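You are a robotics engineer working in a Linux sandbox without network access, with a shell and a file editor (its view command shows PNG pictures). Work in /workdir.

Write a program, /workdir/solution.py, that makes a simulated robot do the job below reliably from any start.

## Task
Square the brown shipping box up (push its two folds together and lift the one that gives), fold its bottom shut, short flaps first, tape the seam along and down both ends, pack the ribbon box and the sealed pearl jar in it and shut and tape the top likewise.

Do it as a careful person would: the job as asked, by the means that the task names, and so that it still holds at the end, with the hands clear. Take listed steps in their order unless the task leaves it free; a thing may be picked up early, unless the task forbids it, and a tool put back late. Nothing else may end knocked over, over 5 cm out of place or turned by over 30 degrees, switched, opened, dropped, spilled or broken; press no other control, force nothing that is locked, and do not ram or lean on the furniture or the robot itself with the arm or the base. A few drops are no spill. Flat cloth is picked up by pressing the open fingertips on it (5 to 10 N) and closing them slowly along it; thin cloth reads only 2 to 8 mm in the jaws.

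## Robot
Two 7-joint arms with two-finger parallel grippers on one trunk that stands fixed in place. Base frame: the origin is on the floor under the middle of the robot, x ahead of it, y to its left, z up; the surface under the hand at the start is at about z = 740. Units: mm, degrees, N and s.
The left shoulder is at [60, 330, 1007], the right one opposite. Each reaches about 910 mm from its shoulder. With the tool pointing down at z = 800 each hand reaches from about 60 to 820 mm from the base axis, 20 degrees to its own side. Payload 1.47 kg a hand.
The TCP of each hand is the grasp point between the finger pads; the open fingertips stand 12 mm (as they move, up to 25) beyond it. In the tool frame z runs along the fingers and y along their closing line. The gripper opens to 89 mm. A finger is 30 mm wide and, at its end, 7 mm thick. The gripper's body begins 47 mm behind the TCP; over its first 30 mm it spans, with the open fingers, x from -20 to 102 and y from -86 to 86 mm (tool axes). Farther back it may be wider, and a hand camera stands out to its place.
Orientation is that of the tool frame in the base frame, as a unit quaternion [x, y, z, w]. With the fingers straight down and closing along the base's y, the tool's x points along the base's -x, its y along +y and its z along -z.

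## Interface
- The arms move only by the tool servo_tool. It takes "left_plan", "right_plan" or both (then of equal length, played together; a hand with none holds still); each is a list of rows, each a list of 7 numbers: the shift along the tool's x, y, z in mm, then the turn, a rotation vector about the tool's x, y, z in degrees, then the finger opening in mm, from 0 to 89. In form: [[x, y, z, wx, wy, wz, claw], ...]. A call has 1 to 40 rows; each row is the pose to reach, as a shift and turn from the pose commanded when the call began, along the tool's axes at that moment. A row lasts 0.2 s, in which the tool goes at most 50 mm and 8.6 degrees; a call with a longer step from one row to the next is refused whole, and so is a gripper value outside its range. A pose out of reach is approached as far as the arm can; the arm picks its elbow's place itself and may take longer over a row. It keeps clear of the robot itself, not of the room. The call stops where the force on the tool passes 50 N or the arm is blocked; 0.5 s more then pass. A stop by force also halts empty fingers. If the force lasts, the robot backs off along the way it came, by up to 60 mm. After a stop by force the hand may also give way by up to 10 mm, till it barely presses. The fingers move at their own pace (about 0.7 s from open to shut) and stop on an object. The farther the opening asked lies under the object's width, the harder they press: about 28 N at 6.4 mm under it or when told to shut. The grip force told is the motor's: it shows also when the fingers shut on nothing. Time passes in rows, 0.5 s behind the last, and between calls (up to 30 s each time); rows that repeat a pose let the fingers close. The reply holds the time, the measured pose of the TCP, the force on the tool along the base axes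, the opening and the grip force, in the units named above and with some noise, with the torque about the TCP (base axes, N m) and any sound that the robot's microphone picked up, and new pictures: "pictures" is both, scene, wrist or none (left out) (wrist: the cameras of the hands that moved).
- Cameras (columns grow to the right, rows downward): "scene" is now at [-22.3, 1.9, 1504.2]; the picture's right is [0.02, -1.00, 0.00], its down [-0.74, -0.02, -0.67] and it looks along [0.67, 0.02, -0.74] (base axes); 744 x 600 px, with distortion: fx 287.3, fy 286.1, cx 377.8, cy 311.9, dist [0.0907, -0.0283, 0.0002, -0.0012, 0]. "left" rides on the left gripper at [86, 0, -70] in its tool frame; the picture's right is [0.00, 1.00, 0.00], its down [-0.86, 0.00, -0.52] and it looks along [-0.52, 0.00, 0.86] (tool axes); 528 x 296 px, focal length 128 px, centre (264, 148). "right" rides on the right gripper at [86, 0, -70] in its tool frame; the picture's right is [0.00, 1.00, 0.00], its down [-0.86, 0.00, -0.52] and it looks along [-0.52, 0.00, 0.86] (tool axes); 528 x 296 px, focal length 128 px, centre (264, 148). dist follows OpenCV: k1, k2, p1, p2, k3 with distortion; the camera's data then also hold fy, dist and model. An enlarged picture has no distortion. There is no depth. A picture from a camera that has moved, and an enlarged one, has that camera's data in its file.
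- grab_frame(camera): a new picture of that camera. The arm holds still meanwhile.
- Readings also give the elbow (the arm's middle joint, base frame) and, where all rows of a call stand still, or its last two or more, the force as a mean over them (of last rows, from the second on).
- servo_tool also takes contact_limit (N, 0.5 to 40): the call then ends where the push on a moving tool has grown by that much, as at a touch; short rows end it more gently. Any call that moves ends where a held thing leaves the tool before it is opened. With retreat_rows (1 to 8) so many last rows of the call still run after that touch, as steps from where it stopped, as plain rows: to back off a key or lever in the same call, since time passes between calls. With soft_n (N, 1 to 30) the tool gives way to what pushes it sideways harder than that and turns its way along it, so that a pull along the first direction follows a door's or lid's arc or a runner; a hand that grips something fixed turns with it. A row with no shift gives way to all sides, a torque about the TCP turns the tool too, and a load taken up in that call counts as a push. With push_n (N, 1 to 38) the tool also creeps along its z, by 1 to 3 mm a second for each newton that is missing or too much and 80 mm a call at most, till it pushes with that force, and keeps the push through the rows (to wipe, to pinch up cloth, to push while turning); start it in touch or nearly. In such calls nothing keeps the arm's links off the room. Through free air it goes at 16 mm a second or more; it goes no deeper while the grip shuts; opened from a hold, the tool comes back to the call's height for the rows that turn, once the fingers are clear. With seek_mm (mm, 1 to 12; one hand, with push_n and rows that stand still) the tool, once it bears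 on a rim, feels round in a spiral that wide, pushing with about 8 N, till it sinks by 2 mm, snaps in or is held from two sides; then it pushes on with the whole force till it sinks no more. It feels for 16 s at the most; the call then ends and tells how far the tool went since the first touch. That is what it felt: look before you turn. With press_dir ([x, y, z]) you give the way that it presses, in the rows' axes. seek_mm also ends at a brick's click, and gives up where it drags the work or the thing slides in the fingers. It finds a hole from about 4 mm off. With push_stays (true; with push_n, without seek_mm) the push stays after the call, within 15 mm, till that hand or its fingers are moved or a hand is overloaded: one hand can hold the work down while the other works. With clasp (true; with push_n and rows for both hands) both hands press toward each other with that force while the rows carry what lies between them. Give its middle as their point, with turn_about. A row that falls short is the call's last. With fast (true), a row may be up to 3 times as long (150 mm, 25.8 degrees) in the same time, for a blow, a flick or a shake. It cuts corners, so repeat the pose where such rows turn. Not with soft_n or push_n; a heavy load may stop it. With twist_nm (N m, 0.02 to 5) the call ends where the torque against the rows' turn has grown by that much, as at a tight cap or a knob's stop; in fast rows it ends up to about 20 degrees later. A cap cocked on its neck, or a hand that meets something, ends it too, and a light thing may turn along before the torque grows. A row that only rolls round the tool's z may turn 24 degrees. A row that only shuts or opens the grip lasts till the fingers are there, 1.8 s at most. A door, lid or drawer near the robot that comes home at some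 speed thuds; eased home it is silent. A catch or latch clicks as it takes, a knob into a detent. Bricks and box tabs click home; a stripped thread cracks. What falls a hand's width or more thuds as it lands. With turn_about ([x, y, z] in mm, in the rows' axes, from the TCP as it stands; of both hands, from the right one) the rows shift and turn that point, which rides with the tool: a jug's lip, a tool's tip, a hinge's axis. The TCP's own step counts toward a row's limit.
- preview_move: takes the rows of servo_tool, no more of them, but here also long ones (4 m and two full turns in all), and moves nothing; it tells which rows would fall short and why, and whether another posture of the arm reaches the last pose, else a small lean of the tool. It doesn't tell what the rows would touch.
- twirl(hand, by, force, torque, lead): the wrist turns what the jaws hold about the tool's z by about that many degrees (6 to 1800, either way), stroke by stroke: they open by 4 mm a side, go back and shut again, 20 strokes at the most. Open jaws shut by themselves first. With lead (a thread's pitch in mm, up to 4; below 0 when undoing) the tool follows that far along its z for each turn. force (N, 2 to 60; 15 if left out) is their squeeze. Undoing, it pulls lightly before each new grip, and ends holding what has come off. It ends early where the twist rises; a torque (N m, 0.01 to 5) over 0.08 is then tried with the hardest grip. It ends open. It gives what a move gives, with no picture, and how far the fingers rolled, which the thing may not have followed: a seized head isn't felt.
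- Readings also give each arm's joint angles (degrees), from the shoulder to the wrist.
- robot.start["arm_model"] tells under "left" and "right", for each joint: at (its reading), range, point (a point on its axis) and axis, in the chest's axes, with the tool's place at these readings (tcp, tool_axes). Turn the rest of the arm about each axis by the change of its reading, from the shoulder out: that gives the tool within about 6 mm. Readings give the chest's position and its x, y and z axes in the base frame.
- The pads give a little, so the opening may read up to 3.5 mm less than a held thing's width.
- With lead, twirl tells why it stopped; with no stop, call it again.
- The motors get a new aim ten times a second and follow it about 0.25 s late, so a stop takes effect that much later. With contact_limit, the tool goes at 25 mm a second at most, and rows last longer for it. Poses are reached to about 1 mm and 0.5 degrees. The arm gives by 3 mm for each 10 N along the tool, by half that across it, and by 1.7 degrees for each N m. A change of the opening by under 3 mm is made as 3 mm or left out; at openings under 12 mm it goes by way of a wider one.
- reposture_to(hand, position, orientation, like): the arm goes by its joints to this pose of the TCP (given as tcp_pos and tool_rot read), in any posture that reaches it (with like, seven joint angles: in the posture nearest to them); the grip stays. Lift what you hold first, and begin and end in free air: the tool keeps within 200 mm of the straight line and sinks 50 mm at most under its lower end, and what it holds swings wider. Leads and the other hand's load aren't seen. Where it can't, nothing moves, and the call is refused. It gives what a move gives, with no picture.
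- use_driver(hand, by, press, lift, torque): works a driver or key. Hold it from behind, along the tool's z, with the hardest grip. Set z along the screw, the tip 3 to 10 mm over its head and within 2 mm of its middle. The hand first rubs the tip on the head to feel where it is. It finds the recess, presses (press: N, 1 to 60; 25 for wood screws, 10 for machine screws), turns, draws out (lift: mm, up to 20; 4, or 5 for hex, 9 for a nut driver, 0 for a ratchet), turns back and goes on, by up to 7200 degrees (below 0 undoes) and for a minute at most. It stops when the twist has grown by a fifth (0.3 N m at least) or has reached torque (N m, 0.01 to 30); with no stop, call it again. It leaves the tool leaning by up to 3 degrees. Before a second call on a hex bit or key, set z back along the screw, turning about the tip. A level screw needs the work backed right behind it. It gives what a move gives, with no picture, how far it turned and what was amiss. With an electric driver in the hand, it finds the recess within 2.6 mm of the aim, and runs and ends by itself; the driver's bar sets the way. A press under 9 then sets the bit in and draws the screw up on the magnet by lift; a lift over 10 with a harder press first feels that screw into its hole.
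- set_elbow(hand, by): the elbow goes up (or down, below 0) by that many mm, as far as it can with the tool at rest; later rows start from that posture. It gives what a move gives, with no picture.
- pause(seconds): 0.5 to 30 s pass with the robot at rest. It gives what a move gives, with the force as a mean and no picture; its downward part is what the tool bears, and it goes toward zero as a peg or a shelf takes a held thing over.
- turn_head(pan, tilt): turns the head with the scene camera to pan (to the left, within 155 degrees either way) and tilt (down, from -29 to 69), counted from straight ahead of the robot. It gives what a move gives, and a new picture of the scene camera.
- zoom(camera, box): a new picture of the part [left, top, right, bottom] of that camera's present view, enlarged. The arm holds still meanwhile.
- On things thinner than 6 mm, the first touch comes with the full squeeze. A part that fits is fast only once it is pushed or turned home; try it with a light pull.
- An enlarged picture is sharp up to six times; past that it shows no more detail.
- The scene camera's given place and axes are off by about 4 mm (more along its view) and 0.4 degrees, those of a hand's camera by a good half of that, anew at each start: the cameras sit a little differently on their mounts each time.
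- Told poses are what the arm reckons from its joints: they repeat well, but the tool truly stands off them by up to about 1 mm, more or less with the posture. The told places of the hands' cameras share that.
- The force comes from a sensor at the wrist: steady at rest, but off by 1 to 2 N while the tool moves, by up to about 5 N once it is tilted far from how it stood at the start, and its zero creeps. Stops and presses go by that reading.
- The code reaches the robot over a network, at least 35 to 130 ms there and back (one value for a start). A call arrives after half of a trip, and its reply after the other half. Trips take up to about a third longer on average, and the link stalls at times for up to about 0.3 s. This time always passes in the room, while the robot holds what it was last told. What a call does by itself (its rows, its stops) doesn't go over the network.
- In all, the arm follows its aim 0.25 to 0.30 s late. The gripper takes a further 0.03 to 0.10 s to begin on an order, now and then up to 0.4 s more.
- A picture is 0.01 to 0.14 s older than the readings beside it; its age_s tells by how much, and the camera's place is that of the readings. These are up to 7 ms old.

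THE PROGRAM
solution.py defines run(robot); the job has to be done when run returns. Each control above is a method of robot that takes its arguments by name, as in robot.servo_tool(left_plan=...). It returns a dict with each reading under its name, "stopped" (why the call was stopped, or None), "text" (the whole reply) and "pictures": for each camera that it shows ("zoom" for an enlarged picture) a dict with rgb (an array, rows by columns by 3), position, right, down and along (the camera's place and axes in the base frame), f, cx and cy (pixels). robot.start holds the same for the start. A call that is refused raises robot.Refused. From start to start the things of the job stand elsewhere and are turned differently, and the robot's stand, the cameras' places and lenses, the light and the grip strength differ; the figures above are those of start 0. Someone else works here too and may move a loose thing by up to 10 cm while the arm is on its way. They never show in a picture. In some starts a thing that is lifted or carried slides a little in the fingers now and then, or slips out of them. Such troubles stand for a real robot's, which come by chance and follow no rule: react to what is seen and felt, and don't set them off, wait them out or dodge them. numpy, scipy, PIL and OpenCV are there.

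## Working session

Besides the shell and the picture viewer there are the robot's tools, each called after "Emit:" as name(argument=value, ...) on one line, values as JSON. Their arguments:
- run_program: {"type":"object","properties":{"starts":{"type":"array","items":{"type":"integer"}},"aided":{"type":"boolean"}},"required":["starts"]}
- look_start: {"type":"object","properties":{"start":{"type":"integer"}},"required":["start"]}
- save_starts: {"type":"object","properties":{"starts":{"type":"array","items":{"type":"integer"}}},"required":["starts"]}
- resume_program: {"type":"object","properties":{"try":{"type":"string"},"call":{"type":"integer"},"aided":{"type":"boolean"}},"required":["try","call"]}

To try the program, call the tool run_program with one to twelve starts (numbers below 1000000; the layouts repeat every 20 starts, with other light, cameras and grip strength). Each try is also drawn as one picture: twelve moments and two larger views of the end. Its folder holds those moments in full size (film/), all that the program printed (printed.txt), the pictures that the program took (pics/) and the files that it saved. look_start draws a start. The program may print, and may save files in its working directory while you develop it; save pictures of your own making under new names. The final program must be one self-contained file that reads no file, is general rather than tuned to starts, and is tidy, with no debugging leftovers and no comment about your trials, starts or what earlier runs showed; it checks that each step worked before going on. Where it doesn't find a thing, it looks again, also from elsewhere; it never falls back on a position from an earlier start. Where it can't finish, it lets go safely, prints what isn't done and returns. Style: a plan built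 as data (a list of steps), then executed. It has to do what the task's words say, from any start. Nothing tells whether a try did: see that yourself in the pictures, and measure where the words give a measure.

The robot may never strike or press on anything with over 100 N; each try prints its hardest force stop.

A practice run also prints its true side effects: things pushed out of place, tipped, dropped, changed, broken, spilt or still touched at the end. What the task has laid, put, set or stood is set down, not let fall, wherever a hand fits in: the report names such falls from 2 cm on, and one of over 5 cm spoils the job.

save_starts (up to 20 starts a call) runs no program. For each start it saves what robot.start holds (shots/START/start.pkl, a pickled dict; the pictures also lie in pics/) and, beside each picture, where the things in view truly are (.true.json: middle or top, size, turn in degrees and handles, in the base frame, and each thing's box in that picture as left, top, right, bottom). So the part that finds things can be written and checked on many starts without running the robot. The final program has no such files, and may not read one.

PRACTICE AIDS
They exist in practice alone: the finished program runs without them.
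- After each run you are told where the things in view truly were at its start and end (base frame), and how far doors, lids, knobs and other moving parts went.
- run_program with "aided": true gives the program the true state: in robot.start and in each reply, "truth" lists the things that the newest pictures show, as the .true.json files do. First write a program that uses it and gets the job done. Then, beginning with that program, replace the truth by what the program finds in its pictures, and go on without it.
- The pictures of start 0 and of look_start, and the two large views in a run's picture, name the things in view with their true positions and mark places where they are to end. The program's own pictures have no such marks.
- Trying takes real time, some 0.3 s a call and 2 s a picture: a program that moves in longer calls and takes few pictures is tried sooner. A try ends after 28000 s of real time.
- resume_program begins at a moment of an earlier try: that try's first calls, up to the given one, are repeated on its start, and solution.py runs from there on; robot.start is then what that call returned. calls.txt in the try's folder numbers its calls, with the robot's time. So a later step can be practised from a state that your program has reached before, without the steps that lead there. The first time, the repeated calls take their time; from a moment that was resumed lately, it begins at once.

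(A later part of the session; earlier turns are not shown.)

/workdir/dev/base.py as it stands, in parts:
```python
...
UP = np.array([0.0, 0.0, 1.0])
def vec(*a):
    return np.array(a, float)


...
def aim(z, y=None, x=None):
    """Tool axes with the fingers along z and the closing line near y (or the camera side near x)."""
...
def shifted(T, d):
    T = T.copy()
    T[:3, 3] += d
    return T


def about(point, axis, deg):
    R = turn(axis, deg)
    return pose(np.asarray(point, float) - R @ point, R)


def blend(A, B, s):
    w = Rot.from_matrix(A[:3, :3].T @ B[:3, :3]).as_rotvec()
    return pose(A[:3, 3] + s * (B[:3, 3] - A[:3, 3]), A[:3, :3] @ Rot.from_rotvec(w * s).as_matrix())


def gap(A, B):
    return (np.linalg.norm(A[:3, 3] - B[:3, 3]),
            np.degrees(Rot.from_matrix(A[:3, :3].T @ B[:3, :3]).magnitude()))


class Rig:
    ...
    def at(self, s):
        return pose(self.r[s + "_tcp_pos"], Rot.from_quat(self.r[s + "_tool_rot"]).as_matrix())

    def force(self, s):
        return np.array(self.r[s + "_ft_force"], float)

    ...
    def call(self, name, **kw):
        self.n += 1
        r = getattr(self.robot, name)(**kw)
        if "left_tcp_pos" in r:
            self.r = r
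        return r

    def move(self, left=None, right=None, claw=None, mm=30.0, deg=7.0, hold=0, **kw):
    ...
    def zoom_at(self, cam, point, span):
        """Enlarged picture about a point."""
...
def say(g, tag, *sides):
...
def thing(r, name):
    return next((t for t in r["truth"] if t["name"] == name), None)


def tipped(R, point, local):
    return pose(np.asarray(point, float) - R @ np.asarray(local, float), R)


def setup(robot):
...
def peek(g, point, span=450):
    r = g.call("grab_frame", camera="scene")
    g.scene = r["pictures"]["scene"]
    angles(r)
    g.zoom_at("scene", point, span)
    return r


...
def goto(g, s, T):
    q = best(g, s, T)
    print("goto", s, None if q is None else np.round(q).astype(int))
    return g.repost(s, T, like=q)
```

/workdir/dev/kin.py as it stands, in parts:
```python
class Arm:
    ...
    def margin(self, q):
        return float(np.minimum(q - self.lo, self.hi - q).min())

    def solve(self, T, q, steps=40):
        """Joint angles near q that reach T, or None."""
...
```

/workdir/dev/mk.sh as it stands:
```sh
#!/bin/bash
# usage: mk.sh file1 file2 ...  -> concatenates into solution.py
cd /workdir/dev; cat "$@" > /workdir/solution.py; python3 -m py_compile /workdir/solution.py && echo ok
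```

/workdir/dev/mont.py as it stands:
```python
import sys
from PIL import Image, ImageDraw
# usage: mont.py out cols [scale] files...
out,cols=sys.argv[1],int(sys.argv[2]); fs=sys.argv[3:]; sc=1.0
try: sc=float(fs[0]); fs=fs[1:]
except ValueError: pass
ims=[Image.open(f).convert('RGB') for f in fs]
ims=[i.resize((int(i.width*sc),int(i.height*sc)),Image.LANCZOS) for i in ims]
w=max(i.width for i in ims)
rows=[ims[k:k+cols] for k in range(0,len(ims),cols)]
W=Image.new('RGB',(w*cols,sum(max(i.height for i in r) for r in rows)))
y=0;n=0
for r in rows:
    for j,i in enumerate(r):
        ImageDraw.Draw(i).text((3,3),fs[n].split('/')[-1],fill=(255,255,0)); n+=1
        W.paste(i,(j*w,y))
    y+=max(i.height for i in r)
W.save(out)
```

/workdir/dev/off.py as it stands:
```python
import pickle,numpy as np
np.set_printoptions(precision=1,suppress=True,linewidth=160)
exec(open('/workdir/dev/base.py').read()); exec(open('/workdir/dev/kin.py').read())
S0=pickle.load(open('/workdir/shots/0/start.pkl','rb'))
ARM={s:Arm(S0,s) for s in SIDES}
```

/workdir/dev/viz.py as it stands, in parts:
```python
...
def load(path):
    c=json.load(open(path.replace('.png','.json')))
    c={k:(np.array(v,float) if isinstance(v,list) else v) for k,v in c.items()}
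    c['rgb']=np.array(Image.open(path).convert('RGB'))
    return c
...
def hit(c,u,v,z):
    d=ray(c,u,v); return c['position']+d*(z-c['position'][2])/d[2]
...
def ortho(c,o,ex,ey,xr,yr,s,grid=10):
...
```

Emit:
run_program(starts=[0], aided=true)

```text
start 0: the program ran to its end; ended at 111 s after 43 calls; force stops 1, the hardest at 55 N; side effects: tape gun is still touched; picture: runs/009_start0/film.png
truly, at the start (base frame, mm): ribbon box middle [693.0, -241.0, 764.0], turned -74.0 degrees; brown shipping box inside top [450.0, 205.0, 813.0], turned -107.0 degrees; sealed pearl jar middle [437.0, -292.0, 771.0], turned 25.0 degrees; red tape gun middle [521.0, 445.0, 769.0], turned 2.0 degrees; brown shipping box left wall middle [511.0, 218.0, 748.0], turned to 2.0 degrees (shut 90.0, open 0.0); upper foot middle [500.0, -615.0, 753.0], turned -2.0 degrees; swift spindle middle [465.0, -517.0, 790.0], turned 90.0 degrees; brown shipping box left bottom flap middle [423.0, 245.0, 748.0], turned to 0.0 degrees (shut 90.0, open 0.0); brown shipping box left top flap middle [599.0, 190.0, 748.0], turned to 0.0 degrees (shut 90.0, open 0.0); bearing ring middle [525.0, -517.0, 768.0], turned 90.0 degrees; yarn peg middle [445.0, -465.0, 789.0], turned 90.0 degrees; yarn peg middle [495.0, -465.0, 789.0], turned 90.0 degrees; brown shipping box front bottom flap middle [410.0, 218.0, 742.0], turned to 0.0 degrees (shut 90.0, open 0.0); brown shipping box front top flap middle [594.0, 160.0, 742.0], turned to 0.0 degrees (shut 90.0, open 0.0); yarn peg middle [545.0, -465.0, 789.0], turned 90.0 degrees; bearing ring middle [585.0, -517.0, 768.0], turned 90.0 degrees
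truly, at the end (base frame, mm): brown shipping box middle [502.0, 191.0, 742.0], turned -107.0 degrees; ribbon box middle [693.0, -241.0, 764.0], turned -74.0 degrees; brown shipping box inside top [450.0, 207.0, 814.0], turned -107.0 degrees; sealed pearl jar middle [437.0, -292.0, 771.0], turned 25.0 degrees; brown shipping box left wall middle [516.0, 237.0, 791.0], turned to 40.9 degrees (shut 90.0, open 0.0); brown shipping box back wall middle [470.0, 90.0, 837.0], turned to 139.1 degrees (shut 90.0, open 0.0); brown shipping box right wall middle [456.0, 44.0, 788.0], turned to 40.9 degrees (shut 90.0, open 0.0); brown shipping box left top flap middle [604.0, 210.0, 791.0], turned to 0.0 degrees (shut 90.0, open 0.0); brown shipping box left bottom flap middle [428.0, 264.0, 791.0], turned to 0.0 degrees (shut 90.0, open 0.0); brown shipping box right bottom flap middle [368.0, 71.0, 788.0], turned to -0.0 degrees (shut 90.0, open 0.0); brown shipping box right top flap middle [544.0, 16.0, 788.0], turned to -0.0 degrees (shut 90.0, open 0.0); brown shipping box back bottom flap middle [378.0, 118.0, 837.0], turned to 0.0 degrees (shut 90.0, open 0.0); brown shipping box back top flap middle [562.0, 61.0, 837.0], turned to 0.0 degrees (shut 90.0, open 0.0); red tape gun middle [524.0, 458.0, 769.0], turned 3.0 degrees; brown shipping box front top flap middle [594.0, 162.0, 742.0], turned to 0.0 degrees (shut 90.0, open 0.0); brown shipping box front bottom flap middle [410.0, 219.0, 742.0], turned to -0.0 degrees (shut 90.0, open 0.0)
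truly, parts that move: brown shipping box left wall turns from 90 (shut) to 0 (open) degrees: 2 at the start, 2 to 89.7 on the way, 40.9 at the end; brown shipping box left bottom flap turns from 90 (shut) to 0 (open) degrees: 0 at the start, 0 to 0 on the way, 0 at the end; brown shipping box left top flap turns from 90 (shut) to 0 (open) degrees: 0 at the start, 0 to 0 on the way, 0 at the end; brown shipping box front bottom flap turns from 90 (shut) to 0 (open) degrees: 0 at the start, 0 to 0 on the way, -0 at the end; brown shipping box front top flap turns from 90 (shut) to 0 (open) degrees: 0 at the start, 0 to 0 on the way, 0 at the end; brown shipping box back wall turns from 90 (shut) to 0 (open) degrees: 178 at the start, 90.3 to 178 on the way, 139.1 at the end; brown shipping box back top flap turns from 90 (shut) to 0 (open) degrees: 0 at the start, 0 to 0 on the way, 0 at the end; brown shipping box back bottom flap turns from 90 (shut) to 0 (open) degrees: 0 at the start, 0 to 0 on the way, 0 at the end
goto left [ -6  11   1 114  29  70 -36]
goto right [ 20  -5  15 139  44  28  16]
6 (-3, -3, 0) FL [0.1 0. ] FR [0.3 0.1] [2.0] None
7 (3, 3, 1) FL [-2.5 -0.5] FR [ 3.1 -0.9] [2.0] None
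8 (4, 7, 16) FL [-5.2 -0.7] FR [ 5.7 -0.1] [2.0] None
9 (5.5, 10.5, 18) FL [-8.7 -1.1] FR [9.2 0. ] [2.0] None
10 (7.0, 14.0, 20) FL [-11.3  -1.3] FR [11.7  0.2] [2.0] None
11 (8.5, 17.5, 22) FL [-14.3  -1.2] FR [14.7  0.3] [2.0] None
12 (10.0, 21.0, 24) FL [-16.6  -1.5] FR [17.6  0.8] [10.6] None
13 (2, 3, 16) FL [-1.7 -0.2] FR [ 2.3 -0.5] [5.4] None
14 (-6, -6, 10) FL [ 0.1 -0.1] FR [ 0.5 -0.2] [2.0] None
    truth {'in': ([450.0, 206.0, 813.0], -107.0), 'lw': 2.0, 'rw': 2.0, 'bw': 178.0, 'ltf': 0.0, 'lbf': 0.0, 'rtf': -0.0, 'ftf': 0.0, 'fbf': 0.0, 'btf': 0.0, 'bbf': 0.0}
19 arc 4 FL [-2.3  0.1] FR [ 3.1 -0.5] [2.0] None
20 arc 8 FL [-2.4  0.1] FR [ 2.5 -0.5] [2.0] None
21 arc 12 FL [-3.3  0. ] FR [ 3.9 -0.7] [2.0] None
22 arc 20 FL [-5.7 -0.3] FR [6.1 0. ] [2.1] None
23 arc 30 FL [-10.3  -0.8] FR [11.3  1.3] [2.1] None
24 arc 45 FL [-5.4 -0.9] FR [6.1 1.8] [42.5] None
25 arc 60 FL [-6.3 -1.4] FR [6.9 5.9] [57.9] None
26 arc 75 FL [-4.6 -1.7] FR [3.9 4. ] [75.8] None
27 arc 90 FL [-14.6  -1.1] FR [15.1 11.4] [87.5] None
    truth {'in': ([450.0, 207.0, 818.0], -107.0), 'lw': 87.5, 'bw': 92.5, 'rw': 87.5, 'ltf': 0.0, 'lbf': 0.0, 'btf': 0.0, 'bbf': 0.0, 'rtf': -0.0, 'rbf': -0.0, 'ftf': 0.0, 'fbf': 0.0}
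30 top 90 FL [-10.5  -0.7] FR [11.   9.1] [89.7] None
31 free FL [0.1 0.3] FR [ 0.4 -0.3] [40.9] None
32 5s FL [0.2 0.2] FR [ 0.4 -0.4] [40.9] None
33 top 100 FL [2.5 8.4] FR [0.6 0. ] [40.9] None
34 free FL [2.4 8.5] FR [ 0.8 -0.2] [40.9] None
35 5s FL [2.3 8.5] FR [ 0.8 -0.1] [40.9] None
36 top 110 FL [ 2.7 27.2] FR [ 0.7 -0.1] [40.9] None
37 free FL [ 2.5 27.2] FR [0.5 0. ] [40.9] None
38 5s FL [ 2.6 27.2] FR [ 0.3 -0.1] [40.9] None
39 top 120 FL [ 0.9 -0.2] FR [-1.   0.4] [139.1] stopped in row 9 (left hand): the force on the tool passed its limit at 55 N (the readings are from after the stop); the commanded pose is now the measured one
40 free FL [0.5 2.8] FR [ 0.2 -0.2] [40.9] None
41 5s FL [0.4 2.8] FR [ 0.3 -0.1] [40.9] None
    truth {'in': ([450.0, 207.0, 814.0], -107.0), 'lw': 40.9, 'bw': 139.1, 'rw': 40.9, 'ltf': 0.0, 'lbf': 0.0, 'rbf': -0.0, 'rtf': -0.0, 'bbf': 0.0, 'btf': 0.0, 'ftf': 0.0, 'fbf': -0.0}
```

```bash
cd /workdir/dev; cat > e8.py <<'E'

def run(robot):
    g = setup(robot)
    for s, sg in (("left", 1), ("right", -1)):
        T = g.at(s)
        for y in (44.5, -44.5):
            p = (T @ vec(0, y, 12.4, 1))[:3]
            print(s, p)
            g.zoom_at(s, p, 50)
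    say(g, "now")
E
./mk.sh base.py kin.py e8.py; sed -n 15,22p ../runs/008_start0/calls.txt
```

```text
ok
15 27.3 s servo_tool
16 28.8 s servo_tool
17 30.4 s servo_tool
18 32.0 s servo_tool
19 33.5 s servo_tool
20 36.3 s servo_tool
21 39.5 s servo_tool
22 39.5 s grab_frame
```

Emit:
resume_program(try="008_start0", call=19, aided=true)

```text
start 0: the program ran to its end; ended at 34 s after 4 calls; force stops 0; side effects: order carton is still touched; order carton right is still touched; order carton back is still touched; order carton left is still touched; picture: runs/010_start0/film.png
truly, at the start (base frame, mm): ribbon box middle [693.0, -241.0, 764.0], turned -74.0 degrees; brown shipping box inside top [450.0, 205.0, 813.0], turned -107.0 degrees; sealed pearl jar middle [437.0, -292.0, 771.0], turned 25.0 degrees; red tape gun middle [521.0, 445.0, 769.0], turned 2.0 degrees; brown shipping box left wall middle [511.0, 218.0, 748.0], turned to 2.0 degrees (shut 90.0, open 0.0); upper foot middle [500.0, -615.0, 753.0], turned -2.0 degrees; swift spindle middle [465.0, -517.0, 790.0], turned 90.0 degrees; brown shipping box left bottom flap middle [423.0, 245.0, 748.0], turned to 0.0 degrees (shut 90.0, open 0.0); brown shipping box left top flap middle [599.0, 190.0, 748.0], turned to 0.0 degrees (shut 90.0, open 0.0); bearing ring middle [525.0, -517.0, 768.0], turned 90.0 degrees; yarn peg middle [445.0, -465.0, 789.0], turned 90.0 degrees; yarn peg middle [495.0, -465.0, 789.0], turned 90.0 degrees; brown shipping box front bottom flap middle [410.0, 218.0, 742.0], turned to 0.0 degrees (shut 90.0, open 0.0); brown shipping box front top flap middle [594.0, 160.0, 742.0], turned to 0.0 degrees (shut 90.0, open 0.0); yarn peg middle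 [545.0, -465.0, 789.0], turned 90.0 degrees; bearing ring middle [585.0, -517.0, 768.0], turned 90.0 degrees
truly, at the end (base frame, mm): ribbon box middle [693.0, -241.0, 764.0], turned -74.0 degrees; brown shipping box inside top [452.0, 211.0, 815.0], turned -107.0 degrees; sealed pearl jar middle [437.0, -292.0, 771.0], turned 25.0 degrees; brown shipping box left wall middle [514.0, 226.0, 761.0], turned to 11.7 degrees (shut 90.0, open 0.0); brown shipping box back wall middle [464.0, 64.0, 774.0], turned to 168.3 degrees (shut 90.0, open 0.0); brown shipping box left top flap middle [602.0, 199.0, 761.0], turned to 0.0 degrees (shut 90.0, open 0.0); brown shipping box left bottom flap middle [425.0, 253.0, 761.0], turned to 0.0 degrees (shut 90.0, open 0.0); brown shipping box right top flap middle [543.0, 7.0, 755.0], turned to -0.0 degrees (shut 90.0, open 0.0); brown shipping box right bottom flap middle [367.0, 61.0, 755.0], turned to -0.0 degrees (shut 90.0, open 0.0); brown shipping box back top flap middle [556.0, 36.0, 774.0], turned to 0.0 degrees (shut 90.0, open 0.0); brown shipping box front top flap middle [596.0, 167.0, 743.0], turned to 0.0 degrees (shut 90.0, open 0.0); brown shipping box back bottom flap middle [372.0, 92.0, 774.0], turned to 0.0 degrees (shut 90.0, open 0.0); brown shipping box front bottom flap middle [412.0, 224.0, 743.0], turned to 0.0 degrees (shut 90.0, open 0.0); red tape gun middle [521.0, 445.0, 769.0], turned 2.0 degrees; leaflet middle [839.0, 103.0, 873.0], turned -94.0 degrees
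truly, parts that move: brown shipping box left wall turns from 90 (shut) to 0 (open) degrees: 2 at the start, 2 to 11.7 on the way, 11.7 at the end; brown shipping box left bottom flap turns from 90 (shut) to 0 (open) degrees: 0 at the start, 0 to 0 on the way, 0 at the end; brown shipping box left top flap turns from 90 (shut) to 0 (open) degrees: 0 at the start, 0 to 0 on the way, 0 at the end; brown shipping box front bottom flap turns from 90 (shut) to 0 (open) degrees: 0 at the start, 0 to 0 on the way, 0 at the end; brown shipping box front top flap turns from 90 (shut) to 0 (open) degrees: 0 at the start, 0 to 0 on the way, 0 at the end; brown shipping box back wall turns from 90 (shut) to 0 (open) degrees: 178 at the start, 168.3 to 178 on the way, 168.3 at the end; brown shipping box back top flap turns from 90 (shut) to 0 (open) degrees: 0 at the start, 0 to 0 on the way, 0 at the end; brown shipping box back bottom flap turns from 90 (shut) to 0 (open) degrees: 0 at the start, 0 to 0 on the way, 0 at the end
left [511.90487824 214.64862931 786.9319031 ]
left [533.92157886 289.80314501 744.64640129]
right [437.18938824 -31.14154373 769.53273757]
right [460.51422804  43.73210475 811.61466494]
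[4] now t=33.5 stop=None
    left p=[524.5, 257.9, 776.7] dcmd=[0. 0. 0.] F=[6.2, 19.5, -1.4] M=[0.6, -0.08, -0.22] w=89.2 gf=0.1 q=[ -4  24   2 120  35  50 -44]
    right p=[447.1, 0.7, 801.5] dcmd=[0. 0. 0.] F=[-5.8, -20.5, 2.0] M=[-0.64, 0.18, 0.15] w=89.2 gf=0.5 q=[ 26  16  16 134  59  12   1]
```

```bash
cd /workdir/dev; cat > e9.py <<'E'

def run(robot):
    g = setup(robot)
    t = thing(robot.start, "brown shipping box inside")
    a = np.radians(t["yaw"]); u = vec(np.cos(a), np.sin(a), 0); v = np.cross(UP, u)
    O = vec(*t["top"][:2], 740) + 55 * v
    A, B = O - 100 * u, O + 100 * u
    C = B + 140 * u
    def finger(d, tilt, p):
        R = aim(-UP * np.cos(np.radians(tilt)) + d * np.sin(np.radians(tilt)), x=v)
        return tipped(R, p, (0, np.sign(R[:, 1] @ d) * 6, 24.4))
    def edge(s, d):
        T = g.at(s); return (T @ vec(0, np.sign(T[:3, 1] @ d) * 6, 24.4, 1))[:3]
    def rep(tag, r):
        ang = [t["now"] if "back" not in t["name"] else 180 - t["now"] for t in r["truth"] if "wall" in t["name"]][:1]
        pl, pr = edge("left", u) - B, edge("right", -u) - B
        print(g.n, tag, "FL", np.round([g.force("left") @ u, g.force("left")[2]], 1), "FR", np.round([g.force("right") @ u, g.force("right")[2]], 1),
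              np.round([pl @ u, pl[2], pr @ u, pr[2]], 1), ang, r["stopped"])
        return ang[0]
    L = lambda d, h: finger(u, 15, A + d * u + h * UP)
    Rt = lambda d, h: finger(-u, 30, C - d * u + h * UP)
    goto(g, "left", L(-15, 140)); goto(g, "right", Rt(-15, 140))
    g.move(left=L(-15, 14), right=Rt(-15, 16), claw={"left": 0, "right": 0}, hold=2)
    g.call("grab_frame", camera="scene")
    rep("t", g.move(left=L(-15, -5), mm=1, contact_limit=2)); rep("t", g.move(right=Rt(-15, -5), mm=1, contact_limit=2))
    zl, zr = edge("left", u)[2] - 740 + .3, edge("right", -u)[2] - 740 + 3
    g.move(left=L(-15, zl), right=Rt(-15, zr), mm=2)
    def step(dl, dr, h):
        return rep((dl, dr, h), g.move(left=L(dl, zl), right=Rt(dr, zr + h), mm=2, hold=2))
    step(-3, -3, 0); step(3, 3, 1); step(4, 7, 20)
    for k in range(1, 8):
        if step(4 + 1.5 * k, 7 + 3 * k, 20 + 2 * k) > 6: break
    def both(th, psi, tl, tr):
        a = B + 200 * (-u * np.cos(np.radians(psi)) + UP * np.sin(np.radians(psi))) + 3.5 * UP
        c = B + 140 * (u * np.cos(np.radians(th - psi)) + UP * np.sin(np.radians(th - psi))) + 4 * UP
        return finger(u, tl, a), finger(-u, tr, c)
    def level(th): return np.degrees(np.arctan2(140 * np.sin(np.radians(th)), 200 + 140 * np.cos(np.radians(th))))
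    def path(keys, **kw):
        P = [both(*k) for k in keys]
        return g.move(left=[p[0] for p in P], right=[p[1] for p in P], mm=10, hold=2, **kw)
    rep("35", path([(35, 2, 15, 30)]))
    key = lambda th: (th, level(th) * min(1, (th - 30) / 40), 15 + 40 * np.clip((th - 40) / 60, 0, 1), 30 + 25 * np.clip((th - 40) / 60, 0, 1))
    prev = 35
    for th in (50, 70, 90, 100, 110, 120, 130, 138):
        r = path([key(x) for x in np.linspace(prev, th, 5)[1:]]); prev = th
        rep(th, r)
        if np.linalg.norm(g.force("right")) > 15: break
        if th in (90,): peek(g, O + 100 * UP)
    peek(g, O + 100 * UP)
    for th in (125, 115, 105):
        rep(th, path([key(th)]))
    rep("down", path([(105, p, 55 - (level(105) - p) * .3, 55) for p in np.linspace(level(105), 5, 8)]))
    peek(g, O + 100 * UP)
    rep("free", g.move(right=shifted(g.cmd["right"], 60 * u + 10 * UP), mm=6, hold=3))
    peek(g, O + 100 * UP)
E
./mk.sh base.py kin.py e9.py
```

```text
ok
```

Emit:
run_program(starts=[0], aided=true)

```text
start 0: the program ran to its end; ended at 58 s after 36 calls; force stops 0; side effects: none; picture: runs/011_start0/film.png
truly, at the start (base frame, mm): ribbon box middle [693.0, -241.0, 764.0], turned -74.0 degrees; brown shipping box inside top [450.0, 205.0, 813.0], turned -107.0 degrees; sealed pearl jar middle [437.0, -292.0, 771.0], turned 25.0 degrees; red tape gun middle [521.0, 445.0, 769.0], turned 2.0 degrees; brown shipping box left wall middle [511.0, 218.0, 748.0], turned to 2.0 degrees (shut 90.0, open 0.0); upper foot middle [500.0, -615.0, 753.0], turned -2.0 degrees; swift spindle middle [465.0, -517.0, 790.0], turned 90.0 degrees; brown shipping box left bottom flap middle [423.0, 245.0, 748.0], turned to 0.0 degrees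 (shut 90.0, open 0.0); brown shipping box left top flap middle [599.0, 190.0, 748.0], turned to 0.0 degrees (shut 90.0, open 0.0); bearing ring middle [525.0, -517.0, 768.0], turned 90.0 degrees; yarn peg middle [445.0, -465.0, 789.0], turned 90.0 degrees; yarn peg middle [495.0, -465.0, 789.0], turned 90.0 degrees; brown shipping box front bottom flap middle [410.0, 218.0, 742.0], turned to 0.0 degrees (shut 90.0, open 0.0); brown shipping box front top flap middle [594.0, 160.0, 742.0], turned to 0.0 degrees (shut 90.0, open 0.0); yarn peg middle [545.0, -465.0, 789.0], turned 90.0 degrees; bearing ring middle [585.0, -517.0, 768.0], turned 90.0 degrees
truly, at the end (base frame, mm): brown shipping box middle [494.0, 166.0, 742.0], turned -107.0 degrees; ribbon box middle [693.0, -241.0, 764.0], turned -74.0 degrees; brown shipping box inside top [442.0, 182.0, 813.0], turned -107.0 degrees; sealed pearl jar middle [437.0, -292.0, 771.0], turned 25.0 degrees; brown shipping box left wall middle [522.0, 257.0, 814.0], turned to 84.7 degrees (shut 90.0, open 0.0); brown shipping box right wall middle [462.0, 62.0, 813.0], turned to 84.7 degrees (shut 90.0, open 0.0); brown shipping box left top flap middle [610.0, 230.0, 814.0], turned to 0.0 degrees (shut 90.0, open 0.0); brown shipping box left bottom flap middle [434.0, 284.0, 814.0], turned to 0.0 degrees (shut 90.0, open 0.0); brown shipping box back wall middle [490.0, 154.0, 885.0], turned to 95.3 degrees (shut 90.0, open 0.0); brown shipping box right top flap middle [550.0, 35.0, 813.0], turned to -0.0 degrees (shut 90.0, open 0.0); brown shipping box right bottom flap middle [374.0, 90.0, 813.0], turned to -0.0 degrees (shut 90.0, open 0.0); red tape gun middle [521.0, 445.0, 769.0], turned 2.0 degrees; brown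 shipping box back top flap middle [582.0, 125.0, 885.0], turned to 0.1 degrees (shut 90.0, open 0.0); brown shipping box back bottom flap middle [398.0, 182.0, 885.0], turned to 0.1 degrees (shut 90.0, open 0.0); brown shipping box front top flap middle [586.0, 138.0, 742.0], turned to 0.0 degrees (shut 90.0, open 0.0); brown shipping box front bottom flap middle [402.0, 194.0, 742.0], turned to 0.0 degrees (shut 90.0, open 0.0)
truly, parts that move: brown shipping box left wall turns from 90 (shut) to 0 (open) degrees: 2 at the start, 2 to 135 on the way, 84.7 at the end; brown shipping box left bottom flap turns from 90 (shut) to 0 (open) degrees: 0 at the start, 0 to 0 on the way, 0 at the end; brown shipping box left top flap turns from 90 (shut) to 0 (open) degrees: 0 at the start, 0 to 0 on the way, 0 at the end; brown shipping box front bottom flap turns from 90 (shut) to 0 (open) degrees: 0 at the start, 0 to 0.1 on the way, 0 at the end; brown shipping box front top flap turns from 90 (shut) to 0 (open) degrees: 0 at the start, 0 to 0 on the way, 0 at the end; brown shipping box back wall turns from 90 (shut) to 0 (open) degrees: 178 at the start, 45 to 178 on the way, 95.3 at the end; brown shipping box right wall turns from 90 (shut) to 0 (open) degrees: 2 at the start, 2 to 135 on the way, 84.7 at the end; brown shipping box right top flap turns from 90 (shut) to 0 (open) degrees: -0 at the start, -0 to -0 on the way, -0 at the end
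the row's line, as far along as the tool got
8 (-3, -3, 0) FL [0.1 0.1] FR [0.7 0. ] [-203.1    2.   143.3    8.7] [2.0] None
9 (3, 3, 1) FL [-2.9 -0.4] FR [ 3.5 -0.6] [-199.5    1.9  139.5    8.9] [2.0] None
10 (4, 7, 20) FL [-5.9 -0.8] FR [ 6.2 -0.6] [-200.6    2.5  137.1   26.2] [2.0] None
11 (5.5, 10, 22) FL [-8.7 -1. ] FR [ 9.4 -0.2] [-201.3    2.7  136.1   28.5] [2.0] None
12 (7.0, 13, 24) FL [-11.2  -1.4] FR [11.9  0.2] [-201.9    2.8  134.6   30.1] [2.0] None
13 (8.5, 16, 26) FL [-13.8  -1.6] FR [14.5  0.3] [-202.7    2.9  133.4   31. ] [2.0] None
14 (10.0, 19, 28) FL [-15.6  -1.6] FR [16.3  0.8] [-202.6    3.   131.6   33. ] [12.0] None
15 35 FL [-6.  -1.7] FR [6.4 0.7] [-204.4   10.3  121.4   78.4] [23.2] None
16 50 FL [-4.3 -1.2] FR [4.6 0.1] [-200.    39.   109.9   93.1] [45.1] None
17 70 FL [-2.7 -0.6] FR [ 3.  -0.4] [-178.9   97.4  105.8   96.9] [67.0] None
18 90 FL [-2.3 -0.7] FR [ 3.2 -0.7] [-164.7  118.3   81.   119.1] [89.5] None
    truth {'in': ([433.0, 150.0, 859.0], -107.0), 'lw': 89.5, 'rw': 89.5, 'bw': 90.5, 'ltf': 0.0, 'lbf': 0.0, 'rtf': -0.0, 'rbf': -0.0, 'btf': 0.0, 'bbf': 0.0, 'ftf': -0.0, 'fbf': 0.1}
21 100 FL [-1.8 -0.6] FR [ 2.6 -0.3] [-158.7  127.1   66.5  127.4] [99.7] None
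22 110 FL [-1.9 -0.3] FR [ 2.2 -0.2] [-152.2  134.    50.4  134.9] [110.1] None
23 120 FL [-1.9 -0.2] FR [ 2.4 -0.1] [-147.1  139.9   31.7  140.7] [120.4] None
24 130 FL [-2.  -0.3] FR [ 2.8 -0.4] [-144.2  143.2   11.1  143.7] [130.6] None
25 138 FL [-7.5 -1.1] FR [9.7 2.4] [-148.9  143.2   -4.8  143.8] [135.0] None
    truth {'in': ([429.0, 136.0, 863.0], -107.0), 'lw': 135.0, 'rw': 135.0, 'bw': 45.0, 'ltf': 0.0, 'lbf': 0.0, 'rtf': -0.0, 'rbf': -0.0, 'btf': 0.0, 'bbf': 0.0, 'ftf': -0.0, 'fbf': 0.1}
28 125 FL [-0.9 -0.4] FR [ 1.5 -0.6] [-145.   141.5   22.2  142.4] [126.2] None
29 115 FL [-1.1 -0.4] FR [ 2.  -0.3] [-149.3  137.6   42.   137.7] [115.1] None
30 105 FL [-0.6 -0.4] FR [ 1.8 -0.4] [-155.3  130.2   58.7  130.9] [105.1] None
31 down FL [-4.1 -0.1] FR [ 4.4 -0.1] [-202.    20.3  -22.3  141.5] [109.6] None
    truth {'in': ([443.0, 182.0, 816.0], -107.0), 'lw': 109.6, 'rw': 109.6, 'ltf': 0.0, 'lbf': 0.0, 'rtf': -0.0, 'rbf': -0.0, 'bw': 70.4, 'btf': 0.1, 'bbf': 0.1, 'ftf': 0.0, 'fbf': 0.0}
34 free FL [ 0.3 -0.1] FR [0.9 0.1] [-199.4   21.    36.3  151.8] [84.7] None
    truth {'in': ([442.0, 182.0, 813.0], -107.0), 'lw': 84.7, 'rw': 84.7, 'ltf': 0.0, 'lbf': 0.0, 'bw': 95.3, 'rtf': -0.0, 'rbf': -0.0, 'btf': 0.1, 'bbf': 0.1, 'ftf': 0.0, 'fbf': 0.0}
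```

```bash
cd /workdir
cd dev; python3 - <<'E'
from viz import *
np.set_printoptions(precision=0,suppress=True)
c=load('/workdir/runs/002_start0/pics/001_zoom.png')
print(hit(c,55,521,740),hit(c,652,555,740),hit(c,37,64,1005),hit(c,690,92,1005))
ims=[]
for s in (0,1,2,6,7,12,14,16,17,18):
    c=load(f'/workdir/shots/{s}/pics/000_scene.png')
    im=ortho(c,(0,0,740),(0,-1,0),(1,0,0),(-650,500),(100,850),0.5,100)
    ims.append(im)
Image.fromarray(np.vstack([np.hstack(ims[i:i+2]) for i in range(0,8,2)])).save('/workdir/pics/m.png')
E
```

```text
[767. 315. 740.] [ 743. -111.  740.] [ 924.  306. 1005.] [ 897. -121. 1005.]
```

View /workdir/pics/m.png

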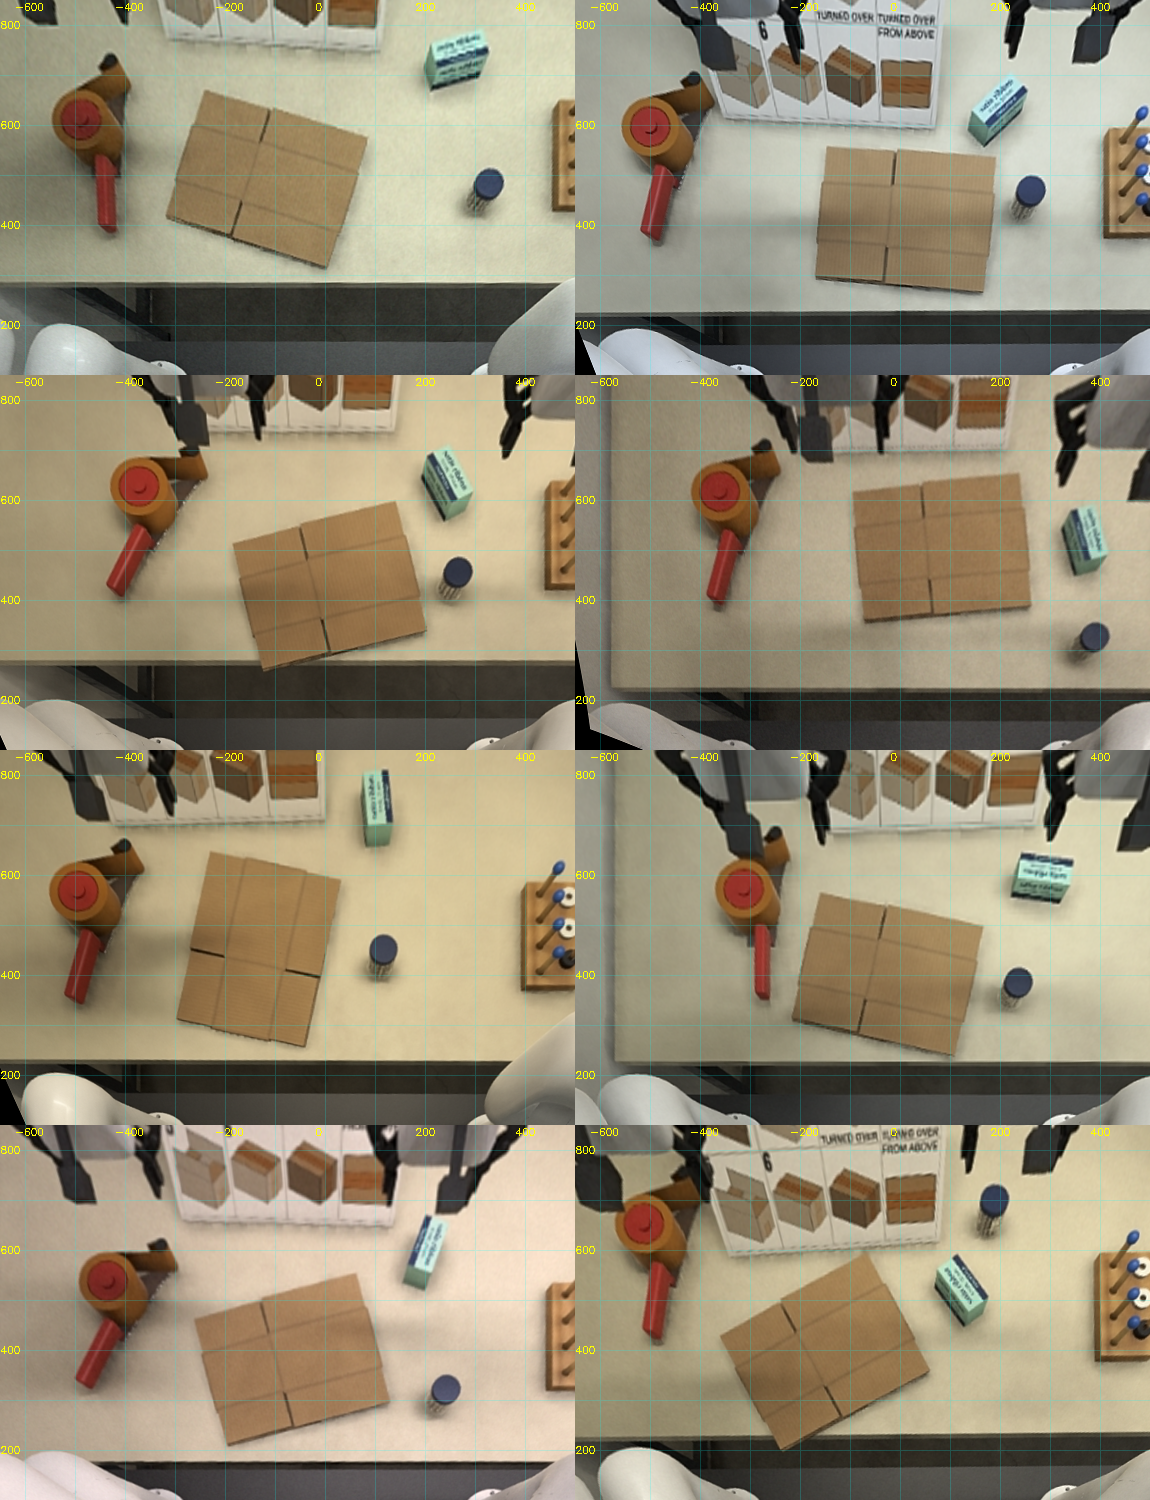

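```bash
cd /workdir/dev; cat >> off.py <<'E'
def follow(s, Ts, q, verbose=False):
    """min-norm following with mild limit avoidance; returns joint path or None"""
    arm=ARM[s]; out=[]; prev=Ts[0]
    for T in Ts:
        d,w=gap(prev,T); n=max(1,int(max(d/30,w/8)))
        for k in range(n):
            P=blend(prev,T,(k+1)/n)
            mid=(arm.lo+arm.hi)/2; half=(arm.hi-arm.lo)/2
            q=arm.solve(P,q-4*((q-mid)/half)**5,60)
            if q is None: return None
        prev=T; out.append(q)
    return np.array(out)
def plan(s,Ts,seeds=16):
    rng=np.random.default_rng(0); arm=ARM[s]; res=[]
    for k in range(seeds):
        q=arm.solve(Ts[0],vec(20,0,0,120,0,60,0)+rng.normal(size=7)*vec(40,20,40,20,70,30,110)*(k>0),80)
        if q is None: continue
        P=follow(s,Ts,q)
        if P is not None: res.append((min(arm.margin(x) for x in P),k,P))
    res.sort(key=lambda r:-r[0]); return res
E
python3 - <<'E'
exec(open('off.py').read())
for xc in (330,410):
  for cam in (-1,1):
    u=vec(0,-1,0); v=vec(1,0,0); B=vec(xc,20,740)
    def finger(d,tilt,p): return tipped(aim(-UP*np.cos(np.radians(tilt))+d*np.sin(np.radians(tilt)),x=cam*v),p,(0,0,24))
    L=[finger(u,15,B-200*u),finger(u,55,B-150*u+140*UP),finger(u,85,B-70*u+200*UP)]
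    R=[finger(-u,30,B+140*u),finger(-u,55,B+50*u+140*UP),finger(-u,85,B+70*u+200*UP)]
    for P in (L,R):
        P+= [about(B+200*UP,vec(0,1,0),a)@P[2] for a in (45,90)]
        P.append(shifted(P[-1],-70*UP))
    for s,P in (('left',L),('right',R)):
        res=plan(s,P); print(xc,cam,s,len(res))
        if res: print(res[0][0].round(),*[x.round().astype(int) for x in res[0][2][[0,2,5]]])
E
```

```text
330 -1 left 8Traceback (most recent call last):
  File "<stdin>", line 13, in <module>
AttributeError: 'float' object has no attribute 'round'
```

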